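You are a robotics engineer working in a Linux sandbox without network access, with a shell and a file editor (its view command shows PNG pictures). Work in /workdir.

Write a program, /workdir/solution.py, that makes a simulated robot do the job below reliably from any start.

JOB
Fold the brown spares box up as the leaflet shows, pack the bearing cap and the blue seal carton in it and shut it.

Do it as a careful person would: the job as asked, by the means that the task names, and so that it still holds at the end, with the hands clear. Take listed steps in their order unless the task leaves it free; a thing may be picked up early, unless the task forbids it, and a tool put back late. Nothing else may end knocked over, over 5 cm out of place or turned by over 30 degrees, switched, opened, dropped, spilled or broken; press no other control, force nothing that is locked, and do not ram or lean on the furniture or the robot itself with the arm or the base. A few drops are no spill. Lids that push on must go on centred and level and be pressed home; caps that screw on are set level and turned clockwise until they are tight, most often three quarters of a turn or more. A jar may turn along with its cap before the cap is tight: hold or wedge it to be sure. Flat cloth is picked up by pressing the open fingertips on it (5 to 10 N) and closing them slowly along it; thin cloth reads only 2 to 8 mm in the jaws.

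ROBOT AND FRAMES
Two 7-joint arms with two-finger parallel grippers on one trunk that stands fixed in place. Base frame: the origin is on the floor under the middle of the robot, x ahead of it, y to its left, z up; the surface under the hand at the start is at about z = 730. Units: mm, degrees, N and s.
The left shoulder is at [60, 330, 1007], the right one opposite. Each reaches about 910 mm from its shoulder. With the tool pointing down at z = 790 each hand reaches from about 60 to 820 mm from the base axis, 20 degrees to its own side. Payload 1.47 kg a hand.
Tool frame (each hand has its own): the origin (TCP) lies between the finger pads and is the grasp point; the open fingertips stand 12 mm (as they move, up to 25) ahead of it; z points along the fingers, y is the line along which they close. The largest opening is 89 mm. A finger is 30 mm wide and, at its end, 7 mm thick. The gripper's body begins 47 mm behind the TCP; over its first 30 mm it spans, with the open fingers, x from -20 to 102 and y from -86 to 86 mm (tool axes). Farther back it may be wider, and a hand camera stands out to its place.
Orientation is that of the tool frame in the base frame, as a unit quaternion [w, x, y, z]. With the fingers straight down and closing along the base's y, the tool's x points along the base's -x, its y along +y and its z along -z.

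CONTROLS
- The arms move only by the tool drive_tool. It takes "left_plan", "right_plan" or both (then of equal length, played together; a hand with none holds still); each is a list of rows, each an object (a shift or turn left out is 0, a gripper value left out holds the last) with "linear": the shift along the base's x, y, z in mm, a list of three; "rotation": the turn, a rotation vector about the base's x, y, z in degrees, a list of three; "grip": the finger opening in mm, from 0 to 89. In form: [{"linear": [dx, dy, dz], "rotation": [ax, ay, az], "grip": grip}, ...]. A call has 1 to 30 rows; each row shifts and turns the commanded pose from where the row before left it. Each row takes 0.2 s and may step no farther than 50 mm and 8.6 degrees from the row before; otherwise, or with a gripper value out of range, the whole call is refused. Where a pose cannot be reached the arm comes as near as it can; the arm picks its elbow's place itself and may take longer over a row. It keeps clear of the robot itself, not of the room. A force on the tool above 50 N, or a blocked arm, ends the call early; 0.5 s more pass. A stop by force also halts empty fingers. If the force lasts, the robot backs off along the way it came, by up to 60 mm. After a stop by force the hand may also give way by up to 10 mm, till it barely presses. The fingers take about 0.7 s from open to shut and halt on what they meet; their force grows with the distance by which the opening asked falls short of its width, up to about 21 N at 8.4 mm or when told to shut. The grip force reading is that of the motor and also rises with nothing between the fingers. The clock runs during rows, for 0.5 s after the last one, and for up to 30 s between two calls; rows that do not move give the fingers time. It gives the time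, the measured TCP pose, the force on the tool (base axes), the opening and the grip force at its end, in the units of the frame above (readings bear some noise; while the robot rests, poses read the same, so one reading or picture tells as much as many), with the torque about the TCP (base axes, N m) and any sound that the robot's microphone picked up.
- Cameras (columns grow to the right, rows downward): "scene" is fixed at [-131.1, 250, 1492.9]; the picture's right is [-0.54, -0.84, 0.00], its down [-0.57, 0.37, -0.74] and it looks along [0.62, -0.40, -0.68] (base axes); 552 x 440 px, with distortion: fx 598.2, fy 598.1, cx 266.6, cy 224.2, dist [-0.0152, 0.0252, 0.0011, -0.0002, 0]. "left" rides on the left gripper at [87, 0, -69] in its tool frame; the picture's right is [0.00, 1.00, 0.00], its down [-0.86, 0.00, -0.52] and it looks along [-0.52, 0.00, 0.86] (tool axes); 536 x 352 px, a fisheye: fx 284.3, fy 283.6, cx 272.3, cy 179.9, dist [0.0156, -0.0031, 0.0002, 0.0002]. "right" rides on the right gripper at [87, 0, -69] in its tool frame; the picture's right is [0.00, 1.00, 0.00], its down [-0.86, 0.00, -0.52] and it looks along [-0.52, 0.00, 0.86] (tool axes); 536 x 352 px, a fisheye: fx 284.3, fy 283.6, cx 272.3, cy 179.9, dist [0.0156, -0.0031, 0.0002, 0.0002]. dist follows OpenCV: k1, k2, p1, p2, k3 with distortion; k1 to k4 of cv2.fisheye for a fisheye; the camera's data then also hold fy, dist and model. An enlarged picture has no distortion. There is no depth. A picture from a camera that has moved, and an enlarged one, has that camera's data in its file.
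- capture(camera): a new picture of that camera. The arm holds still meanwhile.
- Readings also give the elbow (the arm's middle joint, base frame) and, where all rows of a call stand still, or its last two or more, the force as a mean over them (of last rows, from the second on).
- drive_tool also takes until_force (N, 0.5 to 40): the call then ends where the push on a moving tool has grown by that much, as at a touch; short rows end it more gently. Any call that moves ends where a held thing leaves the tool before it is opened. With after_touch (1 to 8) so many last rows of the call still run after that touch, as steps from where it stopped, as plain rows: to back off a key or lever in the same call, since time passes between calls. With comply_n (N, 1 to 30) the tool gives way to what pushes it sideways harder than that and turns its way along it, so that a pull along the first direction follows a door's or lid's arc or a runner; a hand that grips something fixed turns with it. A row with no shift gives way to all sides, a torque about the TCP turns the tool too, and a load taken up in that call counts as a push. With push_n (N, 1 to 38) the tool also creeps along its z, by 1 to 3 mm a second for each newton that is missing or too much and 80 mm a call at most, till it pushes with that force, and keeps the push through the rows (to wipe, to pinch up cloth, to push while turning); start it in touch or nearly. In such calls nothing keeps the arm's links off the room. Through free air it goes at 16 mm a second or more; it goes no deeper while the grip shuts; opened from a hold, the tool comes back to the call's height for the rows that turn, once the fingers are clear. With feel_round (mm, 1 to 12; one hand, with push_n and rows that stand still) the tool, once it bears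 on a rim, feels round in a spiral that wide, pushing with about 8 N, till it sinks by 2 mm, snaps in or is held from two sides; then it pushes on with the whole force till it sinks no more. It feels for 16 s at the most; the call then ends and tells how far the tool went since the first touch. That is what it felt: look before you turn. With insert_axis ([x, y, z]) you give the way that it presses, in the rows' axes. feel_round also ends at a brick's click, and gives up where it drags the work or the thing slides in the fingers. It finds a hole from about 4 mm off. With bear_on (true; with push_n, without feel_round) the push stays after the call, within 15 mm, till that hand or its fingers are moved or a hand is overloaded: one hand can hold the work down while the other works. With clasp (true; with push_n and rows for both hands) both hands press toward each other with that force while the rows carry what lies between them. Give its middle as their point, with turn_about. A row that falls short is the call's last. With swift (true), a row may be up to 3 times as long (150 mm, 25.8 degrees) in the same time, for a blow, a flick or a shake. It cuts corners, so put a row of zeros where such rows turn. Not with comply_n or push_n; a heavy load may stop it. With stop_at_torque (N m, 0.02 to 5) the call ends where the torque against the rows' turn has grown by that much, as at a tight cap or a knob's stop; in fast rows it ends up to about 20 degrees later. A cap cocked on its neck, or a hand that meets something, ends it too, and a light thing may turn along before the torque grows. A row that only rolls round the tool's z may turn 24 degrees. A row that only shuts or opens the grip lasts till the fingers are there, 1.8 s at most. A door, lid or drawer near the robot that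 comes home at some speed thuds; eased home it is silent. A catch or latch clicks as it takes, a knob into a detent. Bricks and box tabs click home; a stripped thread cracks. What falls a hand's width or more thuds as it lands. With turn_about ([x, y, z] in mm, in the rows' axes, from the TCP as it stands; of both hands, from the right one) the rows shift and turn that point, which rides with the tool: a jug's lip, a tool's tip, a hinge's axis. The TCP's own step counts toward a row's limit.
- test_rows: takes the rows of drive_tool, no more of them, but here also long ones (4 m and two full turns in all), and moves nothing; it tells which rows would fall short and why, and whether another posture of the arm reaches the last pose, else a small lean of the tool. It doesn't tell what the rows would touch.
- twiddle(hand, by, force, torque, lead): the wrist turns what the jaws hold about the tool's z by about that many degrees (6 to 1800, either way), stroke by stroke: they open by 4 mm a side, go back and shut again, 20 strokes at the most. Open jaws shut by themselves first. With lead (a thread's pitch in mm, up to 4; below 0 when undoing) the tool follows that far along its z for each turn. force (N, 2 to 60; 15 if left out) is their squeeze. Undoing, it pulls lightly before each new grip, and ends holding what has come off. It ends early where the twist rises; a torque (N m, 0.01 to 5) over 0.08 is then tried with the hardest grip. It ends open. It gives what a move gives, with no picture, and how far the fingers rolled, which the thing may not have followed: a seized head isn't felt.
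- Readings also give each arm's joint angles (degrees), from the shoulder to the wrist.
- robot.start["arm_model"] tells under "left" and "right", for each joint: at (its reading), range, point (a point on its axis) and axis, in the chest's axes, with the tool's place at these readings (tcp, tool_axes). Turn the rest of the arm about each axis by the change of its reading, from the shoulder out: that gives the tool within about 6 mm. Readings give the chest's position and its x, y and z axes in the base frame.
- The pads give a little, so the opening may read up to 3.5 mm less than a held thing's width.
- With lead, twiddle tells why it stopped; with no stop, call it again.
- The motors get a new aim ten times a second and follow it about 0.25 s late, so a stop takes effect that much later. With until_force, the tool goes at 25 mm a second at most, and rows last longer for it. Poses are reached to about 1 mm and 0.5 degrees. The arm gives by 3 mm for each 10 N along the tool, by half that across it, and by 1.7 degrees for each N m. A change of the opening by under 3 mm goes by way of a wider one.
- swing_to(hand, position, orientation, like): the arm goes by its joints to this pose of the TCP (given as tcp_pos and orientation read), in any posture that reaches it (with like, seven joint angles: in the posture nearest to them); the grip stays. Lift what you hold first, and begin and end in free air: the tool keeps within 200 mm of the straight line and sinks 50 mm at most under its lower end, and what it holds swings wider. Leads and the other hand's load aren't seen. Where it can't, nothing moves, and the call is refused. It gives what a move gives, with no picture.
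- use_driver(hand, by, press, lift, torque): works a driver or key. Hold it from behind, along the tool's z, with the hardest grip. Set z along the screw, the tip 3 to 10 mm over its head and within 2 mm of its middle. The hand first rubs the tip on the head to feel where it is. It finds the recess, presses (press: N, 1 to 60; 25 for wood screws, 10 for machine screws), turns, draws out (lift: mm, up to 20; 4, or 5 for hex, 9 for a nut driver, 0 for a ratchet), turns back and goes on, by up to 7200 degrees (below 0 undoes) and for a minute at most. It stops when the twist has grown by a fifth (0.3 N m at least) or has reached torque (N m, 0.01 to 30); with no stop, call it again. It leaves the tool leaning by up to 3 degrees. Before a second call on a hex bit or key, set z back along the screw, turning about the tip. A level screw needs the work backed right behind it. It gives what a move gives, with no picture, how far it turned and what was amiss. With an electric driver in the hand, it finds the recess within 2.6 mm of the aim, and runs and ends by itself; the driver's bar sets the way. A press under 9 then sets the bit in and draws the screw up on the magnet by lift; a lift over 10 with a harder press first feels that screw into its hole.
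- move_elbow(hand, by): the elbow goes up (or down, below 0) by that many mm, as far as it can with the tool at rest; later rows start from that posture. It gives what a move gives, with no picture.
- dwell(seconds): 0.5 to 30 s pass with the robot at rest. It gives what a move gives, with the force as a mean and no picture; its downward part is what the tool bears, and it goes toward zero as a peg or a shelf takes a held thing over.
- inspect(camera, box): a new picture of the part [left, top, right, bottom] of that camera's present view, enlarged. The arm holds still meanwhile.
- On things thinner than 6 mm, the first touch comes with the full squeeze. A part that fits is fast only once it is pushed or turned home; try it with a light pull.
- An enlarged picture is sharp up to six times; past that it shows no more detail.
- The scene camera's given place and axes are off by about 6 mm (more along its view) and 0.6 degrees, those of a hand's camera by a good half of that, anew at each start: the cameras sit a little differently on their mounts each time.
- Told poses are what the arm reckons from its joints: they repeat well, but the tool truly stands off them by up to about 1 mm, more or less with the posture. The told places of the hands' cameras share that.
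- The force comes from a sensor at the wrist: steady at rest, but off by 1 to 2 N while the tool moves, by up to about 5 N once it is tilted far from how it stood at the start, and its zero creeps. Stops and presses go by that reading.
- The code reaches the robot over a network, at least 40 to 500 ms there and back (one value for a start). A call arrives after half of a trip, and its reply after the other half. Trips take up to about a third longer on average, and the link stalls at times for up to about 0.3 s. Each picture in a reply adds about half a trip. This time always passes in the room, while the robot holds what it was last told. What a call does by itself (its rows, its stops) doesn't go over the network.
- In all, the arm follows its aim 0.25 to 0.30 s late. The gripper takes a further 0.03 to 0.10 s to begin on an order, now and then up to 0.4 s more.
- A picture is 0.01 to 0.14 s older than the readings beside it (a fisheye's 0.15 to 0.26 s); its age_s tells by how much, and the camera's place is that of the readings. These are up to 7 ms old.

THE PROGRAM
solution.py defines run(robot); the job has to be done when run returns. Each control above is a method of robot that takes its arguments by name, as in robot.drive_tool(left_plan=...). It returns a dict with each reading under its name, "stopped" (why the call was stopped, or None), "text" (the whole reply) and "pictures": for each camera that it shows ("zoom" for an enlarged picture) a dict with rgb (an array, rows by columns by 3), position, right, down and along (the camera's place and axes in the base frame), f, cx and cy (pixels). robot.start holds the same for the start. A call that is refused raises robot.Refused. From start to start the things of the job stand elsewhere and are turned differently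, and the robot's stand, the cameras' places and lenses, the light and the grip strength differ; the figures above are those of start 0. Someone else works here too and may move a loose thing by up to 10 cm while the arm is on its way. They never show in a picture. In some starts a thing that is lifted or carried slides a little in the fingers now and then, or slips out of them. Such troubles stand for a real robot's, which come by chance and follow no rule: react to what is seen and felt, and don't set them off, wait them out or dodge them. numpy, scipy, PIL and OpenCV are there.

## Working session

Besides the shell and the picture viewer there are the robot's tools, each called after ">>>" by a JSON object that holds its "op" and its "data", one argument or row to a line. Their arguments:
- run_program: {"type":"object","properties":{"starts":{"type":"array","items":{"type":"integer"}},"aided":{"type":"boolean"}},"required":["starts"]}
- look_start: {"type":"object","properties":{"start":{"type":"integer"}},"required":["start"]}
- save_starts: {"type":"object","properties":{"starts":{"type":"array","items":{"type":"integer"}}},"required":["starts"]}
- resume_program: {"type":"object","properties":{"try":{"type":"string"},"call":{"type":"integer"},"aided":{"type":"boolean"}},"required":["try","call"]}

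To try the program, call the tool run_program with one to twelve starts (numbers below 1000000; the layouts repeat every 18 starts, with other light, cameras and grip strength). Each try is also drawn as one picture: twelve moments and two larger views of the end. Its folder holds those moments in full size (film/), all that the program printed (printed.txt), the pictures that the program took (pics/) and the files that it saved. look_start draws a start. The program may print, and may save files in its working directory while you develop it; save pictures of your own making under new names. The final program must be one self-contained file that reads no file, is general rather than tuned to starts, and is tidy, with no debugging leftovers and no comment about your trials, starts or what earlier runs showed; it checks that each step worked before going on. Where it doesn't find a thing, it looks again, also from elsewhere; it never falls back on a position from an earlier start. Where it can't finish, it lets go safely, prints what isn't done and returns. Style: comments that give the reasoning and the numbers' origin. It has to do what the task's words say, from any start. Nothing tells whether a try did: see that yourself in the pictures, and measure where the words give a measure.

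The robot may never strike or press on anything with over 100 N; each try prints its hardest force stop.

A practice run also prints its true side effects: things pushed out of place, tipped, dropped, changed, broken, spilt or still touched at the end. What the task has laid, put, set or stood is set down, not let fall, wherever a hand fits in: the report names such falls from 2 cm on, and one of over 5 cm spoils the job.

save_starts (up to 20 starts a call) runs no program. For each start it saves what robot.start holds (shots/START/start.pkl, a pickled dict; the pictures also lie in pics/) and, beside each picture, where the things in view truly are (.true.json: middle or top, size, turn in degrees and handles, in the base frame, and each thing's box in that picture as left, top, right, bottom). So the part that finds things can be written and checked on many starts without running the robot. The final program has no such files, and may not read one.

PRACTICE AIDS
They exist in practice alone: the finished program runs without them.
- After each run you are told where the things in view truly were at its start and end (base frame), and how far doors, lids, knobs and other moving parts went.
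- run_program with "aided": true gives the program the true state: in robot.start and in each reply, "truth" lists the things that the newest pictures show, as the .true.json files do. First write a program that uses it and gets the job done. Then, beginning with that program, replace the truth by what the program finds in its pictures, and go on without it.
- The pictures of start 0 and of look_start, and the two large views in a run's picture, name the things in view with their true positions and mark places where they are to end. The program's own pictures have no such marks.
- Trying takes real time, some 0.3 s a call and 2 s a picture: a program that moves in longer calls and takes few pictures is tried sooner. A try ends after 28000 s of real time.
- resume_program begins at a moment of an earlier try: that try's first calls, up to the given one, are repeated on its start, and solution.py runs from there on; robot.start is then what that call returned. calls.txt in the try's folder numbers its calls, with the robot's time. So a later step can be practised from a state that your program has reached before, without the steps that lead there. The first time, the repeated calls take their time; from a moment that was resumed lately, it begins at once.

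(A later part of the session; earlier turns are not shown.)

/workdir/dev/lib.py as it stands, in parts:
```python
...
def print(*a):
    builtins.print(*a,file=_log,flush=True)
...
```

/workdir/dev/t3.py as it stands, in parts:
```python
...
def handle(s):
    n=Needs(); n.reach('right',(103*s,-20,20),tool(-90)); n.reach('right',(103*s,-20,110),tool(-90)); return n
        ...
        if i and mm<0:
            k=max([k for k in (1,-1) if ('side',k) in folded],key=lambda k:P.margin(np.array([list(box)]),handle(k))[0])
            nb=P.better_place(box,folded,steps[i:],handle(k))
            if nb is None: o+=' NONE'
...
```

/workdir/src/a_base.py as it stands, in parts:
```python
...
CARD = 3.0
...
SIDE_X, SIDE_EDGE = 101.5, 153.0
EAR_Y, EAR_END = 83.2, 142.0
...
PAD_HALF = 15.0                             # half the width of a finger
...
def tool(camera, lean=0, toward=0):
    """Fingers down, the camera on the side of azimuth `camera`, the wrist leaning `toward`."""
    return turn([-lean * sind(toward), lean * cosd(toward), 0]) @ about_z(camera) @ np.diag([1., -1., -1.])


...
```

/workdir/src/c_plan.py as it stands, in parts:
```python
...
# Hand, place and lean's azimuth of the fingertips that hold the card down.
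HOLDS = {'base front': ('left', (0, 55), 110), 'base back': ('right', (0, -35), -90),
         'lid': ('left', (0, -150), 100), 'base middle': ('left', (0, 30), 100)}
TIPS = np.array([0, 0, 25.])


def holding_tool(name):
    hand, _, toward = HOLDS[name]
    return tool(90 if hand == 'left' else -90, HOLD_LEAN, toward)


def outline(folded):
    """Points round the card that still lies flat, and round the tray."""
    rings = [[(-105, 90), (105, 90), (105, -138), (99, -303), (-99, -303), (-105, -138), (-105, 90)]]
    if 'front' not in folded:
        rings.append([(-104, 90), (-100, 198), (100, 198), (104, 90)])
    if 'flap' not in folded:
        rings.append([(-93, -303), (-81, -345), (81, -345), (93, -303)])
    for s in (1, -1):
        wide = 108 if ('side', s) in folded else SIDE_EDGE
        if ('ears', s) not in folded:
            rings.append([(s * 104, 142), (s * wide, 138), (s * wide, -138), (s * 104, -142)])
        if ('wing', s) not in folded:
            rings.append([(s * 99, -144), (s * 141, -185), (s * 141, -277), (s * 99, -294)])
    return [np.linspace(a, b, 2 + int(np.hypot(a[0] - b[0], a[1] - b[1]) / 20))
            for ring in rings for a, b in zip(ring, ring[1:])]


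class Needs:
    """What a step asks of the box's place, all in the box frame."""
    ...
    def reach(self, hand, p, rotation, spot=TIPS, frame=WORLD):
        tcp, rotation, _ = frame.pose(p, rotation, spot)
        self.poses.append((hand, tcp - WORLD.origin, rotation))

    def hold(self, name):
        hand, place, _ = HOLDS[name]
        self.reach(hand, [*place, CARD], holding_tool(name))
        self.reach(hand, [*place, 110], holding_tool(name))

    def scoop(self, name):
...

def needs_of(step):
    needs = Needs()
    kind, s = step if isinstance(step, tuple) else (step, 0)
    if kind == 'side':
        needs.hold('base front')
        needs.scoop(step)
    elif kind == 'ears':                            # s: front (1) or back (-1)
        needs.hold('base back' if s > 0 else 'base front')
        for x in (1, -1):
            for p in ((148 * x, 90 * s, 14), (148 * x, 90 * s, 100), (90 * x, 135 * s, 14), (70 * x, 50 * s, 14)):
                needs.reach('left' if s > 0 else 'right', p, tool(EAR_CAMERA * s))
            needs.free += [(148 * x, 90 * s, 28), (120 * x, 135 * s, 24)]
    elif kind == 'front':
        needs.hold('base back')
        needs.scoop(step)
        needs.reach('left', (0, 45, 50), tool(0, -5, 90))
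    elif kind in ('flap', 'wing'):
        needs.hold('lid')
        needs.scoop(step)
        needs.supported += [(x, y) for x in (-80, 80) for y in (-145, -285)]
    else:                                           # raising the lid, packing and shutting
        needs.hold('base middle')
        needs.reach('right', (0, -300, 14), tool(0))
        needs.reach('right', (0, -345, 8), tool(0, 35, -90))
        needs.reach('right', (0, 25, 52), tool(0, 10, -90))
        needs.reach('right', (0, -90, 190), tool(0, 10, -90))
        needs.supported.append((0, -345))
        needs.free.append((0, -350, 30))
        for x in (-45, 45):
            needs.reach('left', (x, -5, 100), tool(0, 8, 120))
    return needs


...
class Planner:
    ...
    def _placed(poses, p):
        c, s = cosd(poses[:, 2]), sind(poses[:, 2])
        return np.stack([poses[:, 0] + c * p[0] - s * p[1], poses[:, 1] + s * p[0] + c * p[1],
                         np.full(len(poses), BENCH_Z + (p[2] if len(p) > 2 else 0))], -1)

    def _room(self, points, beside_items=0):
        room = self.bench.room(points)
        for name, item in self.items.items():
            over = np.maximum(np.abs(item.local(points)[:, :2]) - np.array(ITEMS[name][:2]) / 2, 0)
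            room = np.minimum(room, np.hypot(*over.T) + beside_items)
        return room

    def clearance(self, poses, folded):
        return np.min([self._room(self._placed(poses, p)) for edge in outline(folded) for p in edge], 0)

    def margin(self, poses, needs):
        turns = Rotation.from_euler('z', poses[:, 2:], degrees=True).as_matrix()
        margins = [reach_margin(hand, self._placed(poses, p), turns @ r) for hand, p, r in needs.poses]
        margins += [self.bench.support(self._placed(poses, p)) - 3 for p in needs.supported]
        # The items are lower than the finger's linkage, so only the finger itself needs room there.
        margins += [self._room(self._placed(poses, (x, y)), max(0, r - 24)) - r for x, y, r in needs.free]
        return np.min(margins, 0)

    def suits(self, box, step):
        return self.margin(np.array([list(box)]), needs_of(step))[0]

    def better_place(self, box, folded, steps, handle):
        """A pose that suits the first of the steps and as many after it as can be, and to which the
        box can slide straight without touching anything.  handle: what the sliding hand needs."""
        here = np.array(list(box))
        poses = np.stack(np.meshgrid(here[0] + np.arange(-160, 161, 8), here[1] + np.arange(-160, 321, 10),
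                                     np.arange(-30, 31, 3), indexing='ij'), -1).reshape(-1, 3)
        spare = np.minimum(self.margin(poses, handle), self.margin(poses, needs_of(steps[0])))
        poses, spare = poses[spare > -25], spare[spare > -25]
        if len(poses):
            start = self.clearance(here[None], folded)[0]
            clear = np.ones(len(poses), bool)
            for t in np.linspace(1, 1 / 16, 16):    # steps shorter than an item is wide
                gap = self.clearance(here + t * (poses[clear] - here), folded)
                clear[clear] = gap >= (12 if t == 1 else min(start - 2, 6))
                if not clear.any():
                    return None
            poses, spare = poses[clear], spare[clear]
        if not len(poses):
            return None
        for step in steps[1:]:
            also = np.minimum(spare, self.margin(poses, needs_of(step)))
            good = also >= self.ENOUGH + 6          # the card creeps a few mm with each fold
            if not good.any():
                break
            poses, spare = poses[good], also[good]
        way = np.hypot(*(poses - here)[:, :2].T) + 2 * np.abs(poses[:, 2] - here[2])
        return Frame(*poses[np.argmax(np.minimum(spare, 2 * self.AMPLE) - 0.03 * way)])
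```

View /workdir/runs/038_start9/film.png

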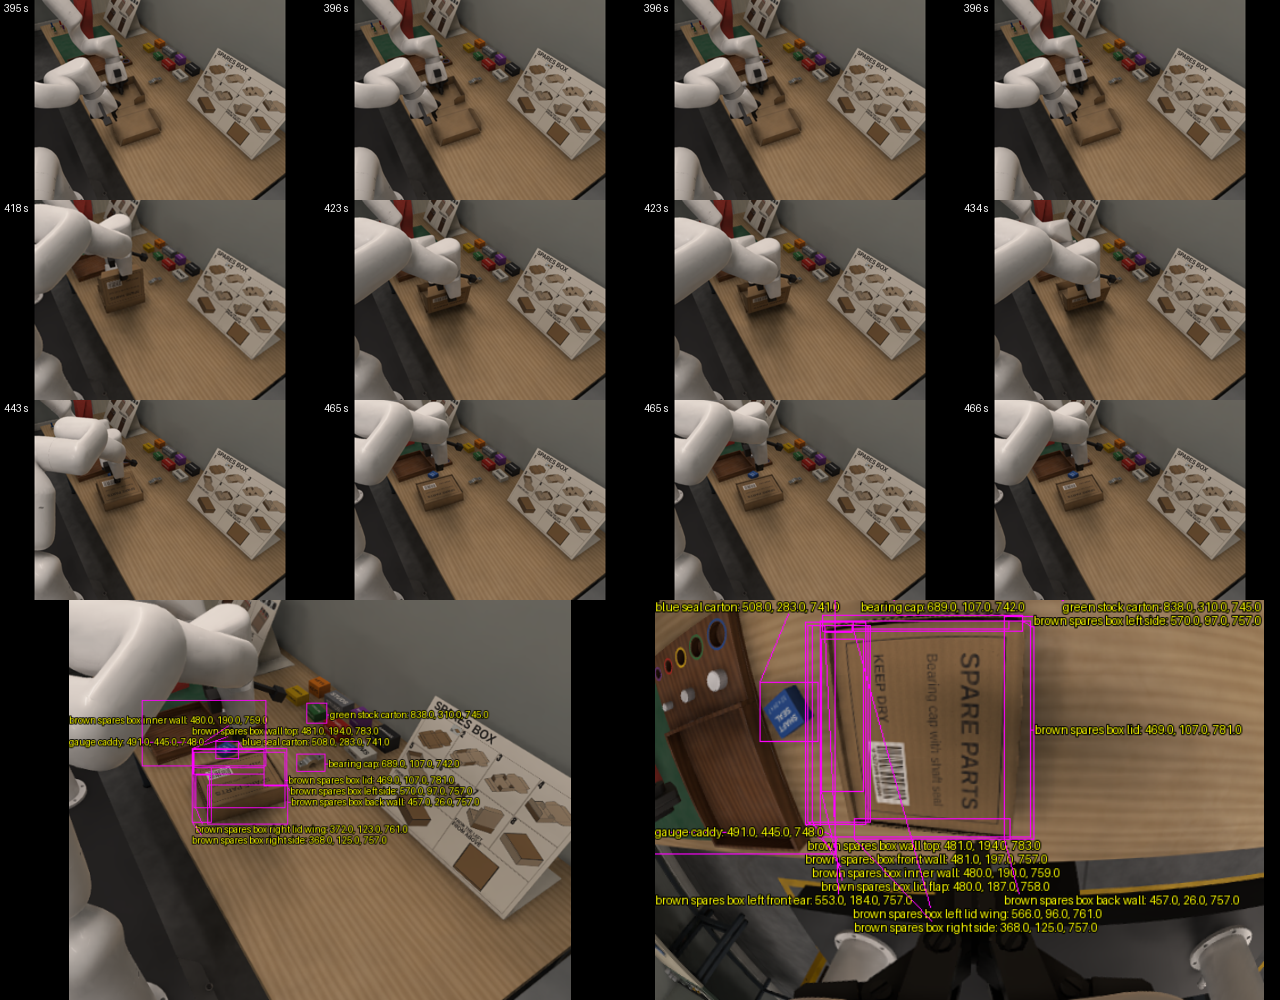

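```bash
cd /workdir && cat runs/040_start9/solution.py; cat dev/maps.py dev/t2.py dev/lay.py; cat runs/038_start9/printed.txt | head -30; python3 -c "
import pickle
s=pickle.load(open('shots/9/start.pkl','rb')); print(s.keys()); print(s['text'][:1500])
import json; print(json.dumps(json.load(open([__import__('glob').glob('shots/9/pics/*scene.true.json')][0][0])))[:3500])"
```

```text
import sys; sys.path.insert(0,'/workdir/dev')
from lib import *
def run(robot):
    b=Ex2(robot,(np.zeros(3),np.eye(3)))
    def view(h,cam,R):
        b.swingto(h,np.array(cam,float)-R@[87,0,-69],R)
    R=tool(0,31.2,180)
    for h in sorted(('left','right'),key=lambda h:abs(b.pose(h)[0][1])):
        view(h,(520,230 if h=='left' else -220,1200),R)
    b.cap('left'); b.cap('right')
    for box in ((30,20,290,280),(250,20,510,280)): b.zoom('right',box)
    b.zoom('left',(200,20,460,280))
    print(b.last['clock'])
import sys,glob,cv2; sys.path.insert(0,'/workdir/dev')
from lay import *
from PIL import Image
def rdir(s): return f'/workdir/runs/{"039" if s<6 else "040"}_start{s}/pics/'
if __name__=='__main__':
  S=.45; xs=np.arange(1000,150,-1/S); ys=np.arange(560,-760,-1/S); X,Y=np.meshgrid(xs,ys,indexing='ij'); P=np.stack([X,Y,X*0+730],-1)
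  ims=[]
  for s in range(18):
    o=[]
    for f in ('004_left.png','005_right.png'):
        p=loadpic(rdir(s)+f); uv=project(p,P).astype(np.float32); o.append(cv2.remap(p['rgb'],uv[...,0],uv[...,1],cv2.INTER_LINEAR))
    im=np.where((Y>30)[...,None],o[0],o[1]).copy()
    for x in range(200,1000,100): i=int((1000-x)*S); cv2.line(im,(0,i),(8,i),(255,0,0)); cv2.putText(im,str(x),(9,i+3),0,.33,(255,0,0))
    for y in range(-700,501,100): j=int((560-y)*S); cv2.line(im,(j,0),(j,8),(255,0,0)); cv2.putText(im,str(y),(j-10,18),0,.33,(255,0,0))
    cv2.putText(im,str(s),(50,370),0,.8,(255,255,0),2); ims.append(im)
  for k in range(2): Image.fromarray(np.vstack([np.hstack(ims[9*k+i:9*k+i+3]) for i in (0,3,6)])).save(f'/workdir/tmp/map{k}.png')
import sys,time; sys.path.insert(0,'/workdir/dev')
from maps import rdir,things,loadpic,pickle,Image
exec(open('/workdir/src/a_base.py').read()+open('/workdir/src/b_vision.py').read())
np.set_printoptions(precision=1,suppress=True,linewidth=200)
L=[((*a,CARD),(*b,CARD),w) for p,a,b,w in CREASES]; ims=[]; out={}
for s in range(18):
    V=[View(loadpic(rdir(s)+f)) for f in ('004_left.png','005_right.png')]; T=things(s)
    t=T['brown spares box']; g=Frame(t['centre'][0]+6,t['centre'][1]-5,wrap(t['yaw']+181)); t0=time.time()
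    f,n=fit_box(V[1],g,L); t1=time.time()
    f2,m=calibrate({'left':[V[0]],'right':[V[1]]},f,L); V[0].mount=m['left']; V[1].mount=m['right']; t2=time.time()
    e=lambda f:np.array([f.x-t['centre'][0],f.y-t['centre'][1],wrap(f.yaw-t['yaw']-180)])
    o=[];its={}
    for name,tn in (('bearing cap','bearing cap'),('seal carton','blue seal carton')):
        k=T[tn]; its[name]=Frame(*k['centre'][:2],k['yaw'])
        for v in V:
            it=find_item(v,name,card_colour(v,f2)); P=180 if name[0]=='b' else 90
            o.append(None if it is None else np.round([it.x-k['centre'][0],it.y-k['centre'][1],(it.yaw-k['yaw']+P/2)%P-P/2]).astype(int))
    t3=time.time(); b=Bench(V,f2,its.values())
    print(s,e(f),n,e(f2),o,b.edge*[1,1000],np.array([t1-t0,t2-t1,t3-t2,time.time()-t3]))
    ims.append(np.clip(b.distance[::-1,::-1]*2+(b.distance[::-1,::-1]>0)*60,0,255).astype(np.uint8))
Image.fromarray(np.vstack([np.hstack(ims[i:i+3]) for i in range(0,18,3)])).resize((1020,1278)).save('/workdir/tmp/a.png')
import json,glob,sys; sys.path.insert(0,'/workdir/dev')
from lib import *
def things(s):
    T={}
    for f in glob.glob(f'/workdir/shots/{s}/pics/*.true.json'):
        for t in json.load(open(f))['things']: T[t['name']]=t
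    return T
if __name__=='__main__':
  for s in range(18):
    T=things(s); print(s,[(n[:14],t['centre'][:2],t.get('yaw')) for n,t in T.items() if 'spares box ' not in n and 'centre' in t])
dict_keys(['stopped', 'text', 'clock', 'left_tcp_pos', 'left_orientation', 'left_force', 'left_ft_torque', 'left_gripper_width', 'left_grasp_force', 'left_joint angles', 'left_elbow', 'right_tcp_pos', 'right_orientation', 'right_force', 'right_ft_torque', 'right_gripper_width', 'right_grasp_force', 'right_joint angles', 'right_elbow', 'chest position', 'chest axes', 'pictures', 'arm_model'])
clock: 0.0
left_tcp_pos: [429.2, 247.1, 1039.0]
left_orientation: [0.0, 0.0, 1.0, 0.0]
left_force: [0.0, 0.0, 0.0]
left_ft_torque: [0.0, 0.0, 0.0]
left_gripper_width: 88.7
left_grasp_force: 0.0
left_joint angles: [70.6, -30.8, -46.2, 123.7, -22.1, 79.6, -146.9]
left_elbow: [56.0, 455.1, 1276.8]
right_tcp_pos: [449.0, -111.6, 993.8]
right_orientation: [0.0, 0.0, 1.0, 0.0]
right_force: [0.0, 0.0, 0.0]
right_ft_torque: [0.0, 0.0, 0.0]
right_gripper_width: 88.7
right_grasp_force: 0.1
right_joint angles: [29.0, -5.4, 0.3, 118.5, 0.0, 66.9, -150.7]
right_elbow: [81.0, -317.9, 1304.0]
chest position: [-0.1, 0.1, 1007.1]
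chest axes: [[1.0, 0.0, 0.0], [0.0, 1.0, 0.0], [0.0, 0.0, 1.0]]
{"time_s": 0.0, "things": [{"name": "brown spares box", "centre": [441.0, -4.0, 731.0], "size": [203.0, 173.0, 3.0], "yaw": 171.0, "tilt": 0, "foot_top_z": [730.0, 733.0], "box": [145, 207, 255, 284]}, {"name": "bearing cap", "centre": [689.0, 107.0, 742.0], "size": [80.0, 24.0, 24.0], "yaw": -1.0, "tilt": 0, "foot_top_z": [730.0, 754.0], "box": [250, 169, 281, 188]}, {"name": "brown spares box inside", "top": [441.0, -5.0, 733.0], "size": [176.0, 136.0], "yaw": 171.0}, {"name": "blue seal carton", "centre": [508.0, 283.0, 741.0], "size": [45.0, 45.0, 22.0], "yaw": 109.0, "tilt": 0, "foot_top_z": [730.0, 752.0], "box": [161, 155, 186, 176]}, {"name": "brown spares box back wall", "centre": [423.0, -115.0, 731.0], "moves": "turns", "axis": [-0.99, 0.16, 0.0], "pivot": [427.0, -89.0, 731.0], "now": -0.0, "shut_open": [90.0, 0.0], "box": [165, 256, 263, 303]}, {"name": "brown spares box left back ear", "centre": [549.0, -134.0, 731.0], "handles": [[535.0, -154.0, 731.0]], "moves": "turns", "axis": [-0.99, 0.16, 0.0], "pivot": [554.0, -106.0, 731.0], "now": 0.0, "shut_open": [90.0, 0.0], "box": [255, 248, 281, 274]}, {"name": "brown spares box lid", "centre": [406.0, -220.0, 731.0], "moves": "turns", "axis": [-0.99, 0.16, 0.0], "pivot": [419.0, -140.0, 731.0], "now": 0.0, "shut_open": [90.0, 0.0], "box": [172, 273, 294, 369]}, {"name": "brown spares box left side", "centre": [567.0, -24.0, 731.0], "moves": "turns", "axis": [-0.16, -0.99, 0.0], "pivot": [541.0, -20.0, 731.0], "now": 0.0, "shut_open": [90.0, 0.0], "box": [229, 202, 275, 255]}, {"name": "brown spares box left lid wing", "centre": [521.0, -242.0, 731.0], "handles": [[534.0, -256.0, 731.0]], "moves": "turns", "axis": [-0.16, -0.99, 0.0], "pivot": [502.0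, -236.0, 731.0], "now": 0.0, "shut_open": [90.0, 0.0], "box": [262, 274, 308, 330]}, {"name": "brown spares box right back ear", "centre": [298.0, -94.0, 731.0], "handles": [[299.0, -116.0, 731.0]], "moves": "turns", "axis": [-0.99, 0.16, 0.0], "pivot": [302.0, -66.0, 731.0], "now": 0.0, "shut_open": [90.0, 0.0], "box": [140, 283, 170, 310]}, {"name": "brown spares box right lid wing", "centre": [290.0, -205.0, 731.0], "handles": [[273.0, -214.0, 731.0]], "moves": "turns", "axis": [0.16, 0.99, 0.0], "pivot": [310.0, -205.0, 731.0], "now": 0.0, "shut_open": [90.0, 0.0], "box": [158, 304, 195, 366]}, {"name": "brown spares box right side", "centre": [315.0, 16.0, 731.0], "moves": "turns", "axis": [0.16, 0.99, 0.0], "pivot": [341.0, 12.0, 731.0], "now": 0.0, "shut_open": [90.0, 0.0], "box": [124, 231, 164, 291]}, {"name": "brown spares box inner wall", "centre": [468.0, 164.0, 731.0], "handles": [[471.0, 181.0, 731.0]], "moves": "turns", "axis": [0.99, -0.16, 0.0], "pivot": [464.0, 139.0, 731.0], "now": -0.0, "shut_open": [90.0, 0.0], "box": [139, 182, 219, 214]}, {"name": "brown spares box wall top", "centre": [463.0, 136.0, 731.0], "moves": "turns", "axis": [0.99, -0.16, 0.0], "pivot": [463.0, 132.0, 731.0], "now": -0.0, "shut_open": [90.0, 0.0], "box": [141, 194, 220, 216]}, {"name": "brown spares box front wall", "centre": [459.0, 107.0, 731.0], "moves": "turns", "axis": [0.99, -0.16, 0.0], "pivot": [455.0, 82.0, 731.0], "now": -0.0, "shut_open": [90.0, 0.0], "box": [140, 195, 228, 230]}, {"name": "brown spares box lid flap", "centre": [390.0, -321.0, 731.0], "handles": [[388.0, -335.0, 731.0]], "moves": "turns", "axis": [-0.99, 0.16, 0.0], "pivot": [393.0, -301.0, 731.0], "now": 0.0, "shut_open": [90.0, 0.0], "box": [199, 334, 
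```

```bash
cd /workdir && python3 - <<'EOF'
import re
p='src/c_plan.py'; s=open(p).read()
s=s.replace("""        wide = 108 if ('side', s) in folded else SIDE_EDGE
        if ('ears', s) not in folded:
            rings.append([(s * 104, 142), (s * wide, 138), (s * wide, -138), (s * 104, -142)])
""","""        wide = 112 if ('side', s) in folded else SIDE_EDGE
        rings.append([(s * wide, EAR_Y), (s * wide, -EAR_Y)])
        for end in (1, -1):
            if ('ears', end) not in folded:         # on a standing side an ear splays out
                rings.append([(s * wide, end * EAR_Y), (s * max(wide, 128), end * 138), (s * 104, end * EAR_END)])
""")
s=s.replace("""    return [np.linspace(a, b, 2 + int(np.hypot(a[0] - b[0], a[1] - b[1]) / 20))
            for ring in rings for a, b in zip(ring, ring[1:])]
""","""    return np.concatenate([np.linspace(a, b, 1 + int(np.hypot(a[0] - b[0], a[1] - b[1]) / 20), endpoint=False)
                           for ring in rings for a, b in zip(ring, ring[1:])])
""")
s=s.replace("""    def clearance(self, poses, folded):
        return np.min([self._room(self._placed(poses, p)) for edge in outline(folded) for p in edge], 0)
""","""    def _gaps(self, poses, folded):
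        return np.array([self._room(self._placed(poses, p)) for p in outline(folded)])
""")
a=s.index("        if len(poses):\n            start"); b=s.index("        for step in steps[1:]:")
s=s[:a]+"""        # No point of the outline may come nearer to anything than 8 mm, or than it already is.
        least = np.minimum(self._gaps(here[None], folded) - 2, 8)
        for t in np.linspace(1, 1 / 16, 16):        # steps shorter than an item is wide
            clear = (self._gaps(here + t * (poses - here), folded) >= least).all(0)
            poses, spare = poses[clear], spare[clear]
        if not len(poses):
            return None
"""+s[b:]
s=s.replace("""HOLDS = {'base front': ('left', (0, 55), 110), 'base back': ('right', (0, -35), -90),
         'lid': ('left', (0, -150), 100), 'base middle': ('left', (0, 30), 100)}
TIPS = np.array([0, 0, 25.])
""","""HOLDS = {'base front': ('left', (0, 55), 110), 'base back': ('right', (0, -35), -90),
         'lid': ('left', (0, -150), 95), 'base middle': ('left', (0, 30), 95)}
TIPS = np.array([0, 0, 25.])
HEEL = np.array([PAD_HALF, 0, 24.5])            # the corner of the shut tips that a leaning hand presses with

# Where each item is set down: side by side, clear of where the wings and the flap go in.
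PLACES = {'bearing cap': (-35, -10), 'seal carton': (30, -10)}
""")
s=s.replace("""        self.reach(hand, [*place, CARD], holding_tool(name))
        self.reach(hand, [*place, 110], holding_tool(name))
""","""        for z in (CARD, 110):
            self.reach(hand, [*place, z], holding_tool(name), HEEL)
""")
s=s.replace("""def needs_of(step):
    needs = Needs()
    kind, s = step if isinstance(step, tuple) else (step, 0)
    if kind == 'side':
        needs.hold('base front')
        needs.scoop(step)
    elif kind == 'ears':                            # s: front (1) or back (-1)
        needs.hold('base back' if s > 0 else 'base front')
""","""def split(step):
    \"\"\"A step's kind and sign: far (1) or near (-1) for sides and wings, front (1) or back for ears.\"\"\"
    return step if isinstance(step, tuple) else (step, 0)


def hold_for(step):
    if step in (('ears', 1), 'front'):
        return 'base back'
    return {'flap': 'lid', 'wing': 'lid', 'back': 'base middle'}.get(split(step)[0], 'base front')


def needs_of(step):
    needs = Needs()
    kind, s = split(step)
    if kind != 'handle':
        needs.hold(hold_for(step))
    if kind == 'handle':                            # a standing side, pinched to slide the box
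        for z in (20, 110):
            needs.reach('right', (103 * s, -20, z), tool(-90))
    elif kind == 'side':
        needs.scoop(step)
    elif kind == 'ears':
""")
s=s.replace("""        needs.hold('base back')
        needs.scoop(step)""","""        needs.scoop(step)""").replace("""        needs.hold('lid')
""","").replace("""        needs.hold('base middle')
""","")
s=s.replace("""        for x in (-45, 45):
            needs.reach('left', (x, -5, 100), tool(0, 8, 120))
""","""        for place in PLACES.values():
            needs.reach('left', (*place, 90), tool(90, 8, 90))
""")
s=s.replace("spare = np.minimum(self.margin(poses, handle), self.margin(poses, needs_of(steps[0])))","spare = np.minimum(self.margin(poses, needs_of(('handle', side))), self.margin(poses, needs_of(steps[0])))")
s=s.replace("def better_place(self, box, folded, steps, handle):","def better_place(self, box, folded, steps, side):").replace("without touching anything.  handle: what the sliding hand needs.","without touching anything, held by this side.")
open(p,'w').write(s.rstrip()+'\n\n\n')

p='dev/t3.py'; s=open(p).read()
s=s.replace("'lid']","'back']").replace("key=lambda k:P.margin(np.array([list(box)]),handle(k))[0])","key=lambda k:P.suits(box,('handle',k)))").replace("steps[i:],handle(k))","steps[i:],k)")
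open(p,'w').write(s)
EOF
python3 dev/t3.py
```

```text
0 E277 [ 436. -212. 11.] sides[ 22. -20.] si1:22 >[ 468. -192. 15.] si-1:20 ea-1:20 ea1:40 fr:30 >[ 460. -162. 6.] fl:25 wi1:25 wi-1:25 ba:29 2.4s
1 E377 [540. -25. -6.] sides[ 7. -7.] si1:7 >[548. -45. 3.] si-1:9 ea-1:29 ea1:11 fr:51 fl:56 wi1:21 wi-1:31 ba:65 1.2s
2 E382 [ 635. -262. 6.] sides[-72. 9.] si-1:9 >[ 539. -262. 6.] si1:24 ea-1:44 >[ 499. -262. 24.] ea1:-4 >[ 531. -182. 24.] fr:27 >[ 515. -132. -6.] fl:22 wi1:22 >[ 515. -152. 6.] wi-1:-1 ba:28 2.7s
3 E285 [ 455. -123. 17.] sides[24. 20.] si1:24 si-1:20 ea-1:24 ea1:40 fr:53 fl:10 >[ 447. -103. 9.] wi1:24 wi-1:25 ba:29 1.5s
4 E270 [ 442. -197. 13.] sides[ 20. -10.] si1:20 >[ 482. -137. 9.] si-1:29 ea-1:47 ea1:42 fr:39 fl:27 wi1:27 wi-1:27 ba:29 1.6s
5 E274 [ 462. -151. -7.] sides[74. -3.] si1:74 >[ 478. -141. 9.] si-1:24 ea-1:45 ea1:36 fr:91 fl:26 wi1:26 wi-1:26 ba:28 1.9s
6 E185 [ 417. -201. -26.] sides[ 51. -45.] si1:51 >[ 473. -141. -6.] si-1:11 ea-1:12 ea1:6 >[ 473. -161. -21.] fr:35 fl:40 wi1:34 >[ 465. -161. 3.] wi-1:25 ba:37 3.0s
7 E226 [ 475. -197. -44.] sides[ 34. -25.] si1:34 >[ 475. -167. 6.] si-1:12 ea-1:20 ea1:23 fr:11 fl:12 >[ 435. -177. 6.] wi1:21 wi-1:19 ba:24 2.4s
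8 E278 [ 497. -330. -14.] sides[30. 5.] si1:30 si-1:5 ea-1:30 >[ 409. -290. 15.] ea1:15 fr:15 >[ 449. -170. 6.] fl:24 wi1:24 wi-1:24 ba:27 1.3s
9 E280 [441. -4. -9.] sides[ 51. -10.] si1:51 >[465. -4. 9.] si-1:28 ea-1:72 ea1:28 fr:54 fl:41 wi1:41 wi-1:41 ba:47 1.6s
10 E279 [ 487. -113. 10.] sides[21. 42.] si-1:42 si1:21 ea-1:20 ea1:53 fr:63 fl:28 >[431. -3. 12.] wi1:24 wi-1:25 ba:35 1.5s
11 E226 [407. -27. 17.] sides[34. 18.] si1:34 si-1:18 ea-1:34 ea1:41 fr:63 fl:14 >[375. 103. 18.] wi1:27 wi-1:26 ba:30 1.8s
12 E281 [ 567. -110. -16.] sides[-18. 41.] si-1:41 >[ 479. -210. 15.] si1:20 ea-1:20 ea1:21 fr:29 >[ 447. -170. 6.] fl:24 wi1:24 wi-1:24 ba:27 2.5s
13 E324 [ 508. -164. 9.] sides[46. 26.] si1:46 si-1:26 ea-1:46 ea1:6 fr:46 >[ 492. -134. 9.] fl:26 wi1:26 wi-1:26 ba:31 1.6s
14 E275 [ 493. -146. -5.] sides[47. 27.] si1:47 si-1:27 ea-1:62 >[ 477. -146. 3.] ea1:25 fr:49 fl:30 wi1:30 wi-1:30 ba:40 1.7s
15 E279 [ 495. -163. -32.] sides[42. 1.] si1:42 si-1:1 ea-1:66 >[ 447. -153. 6.] ea1:53 fr:62 fl:26 wi1:21 wi-1:21 ba:29 1.3s
16 E330 [520. -34. -5.] sides[15. 22.] si-1:22 si1:15 ea-1:38 ea1:22 fr:24 fl:71 wi1:33 wi-1:16 ba:80 0.0s
17 E232 [ 382. -170. 17.] sides[ 2. -58.] si1:2 >[ 486. -330. -3.] si-1:16 ea-1:14 >[ 422. -200. 6.] ea1:23 fr:51 fl:14 wi1:14 wi-1:14 ba:19 2.0s
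```

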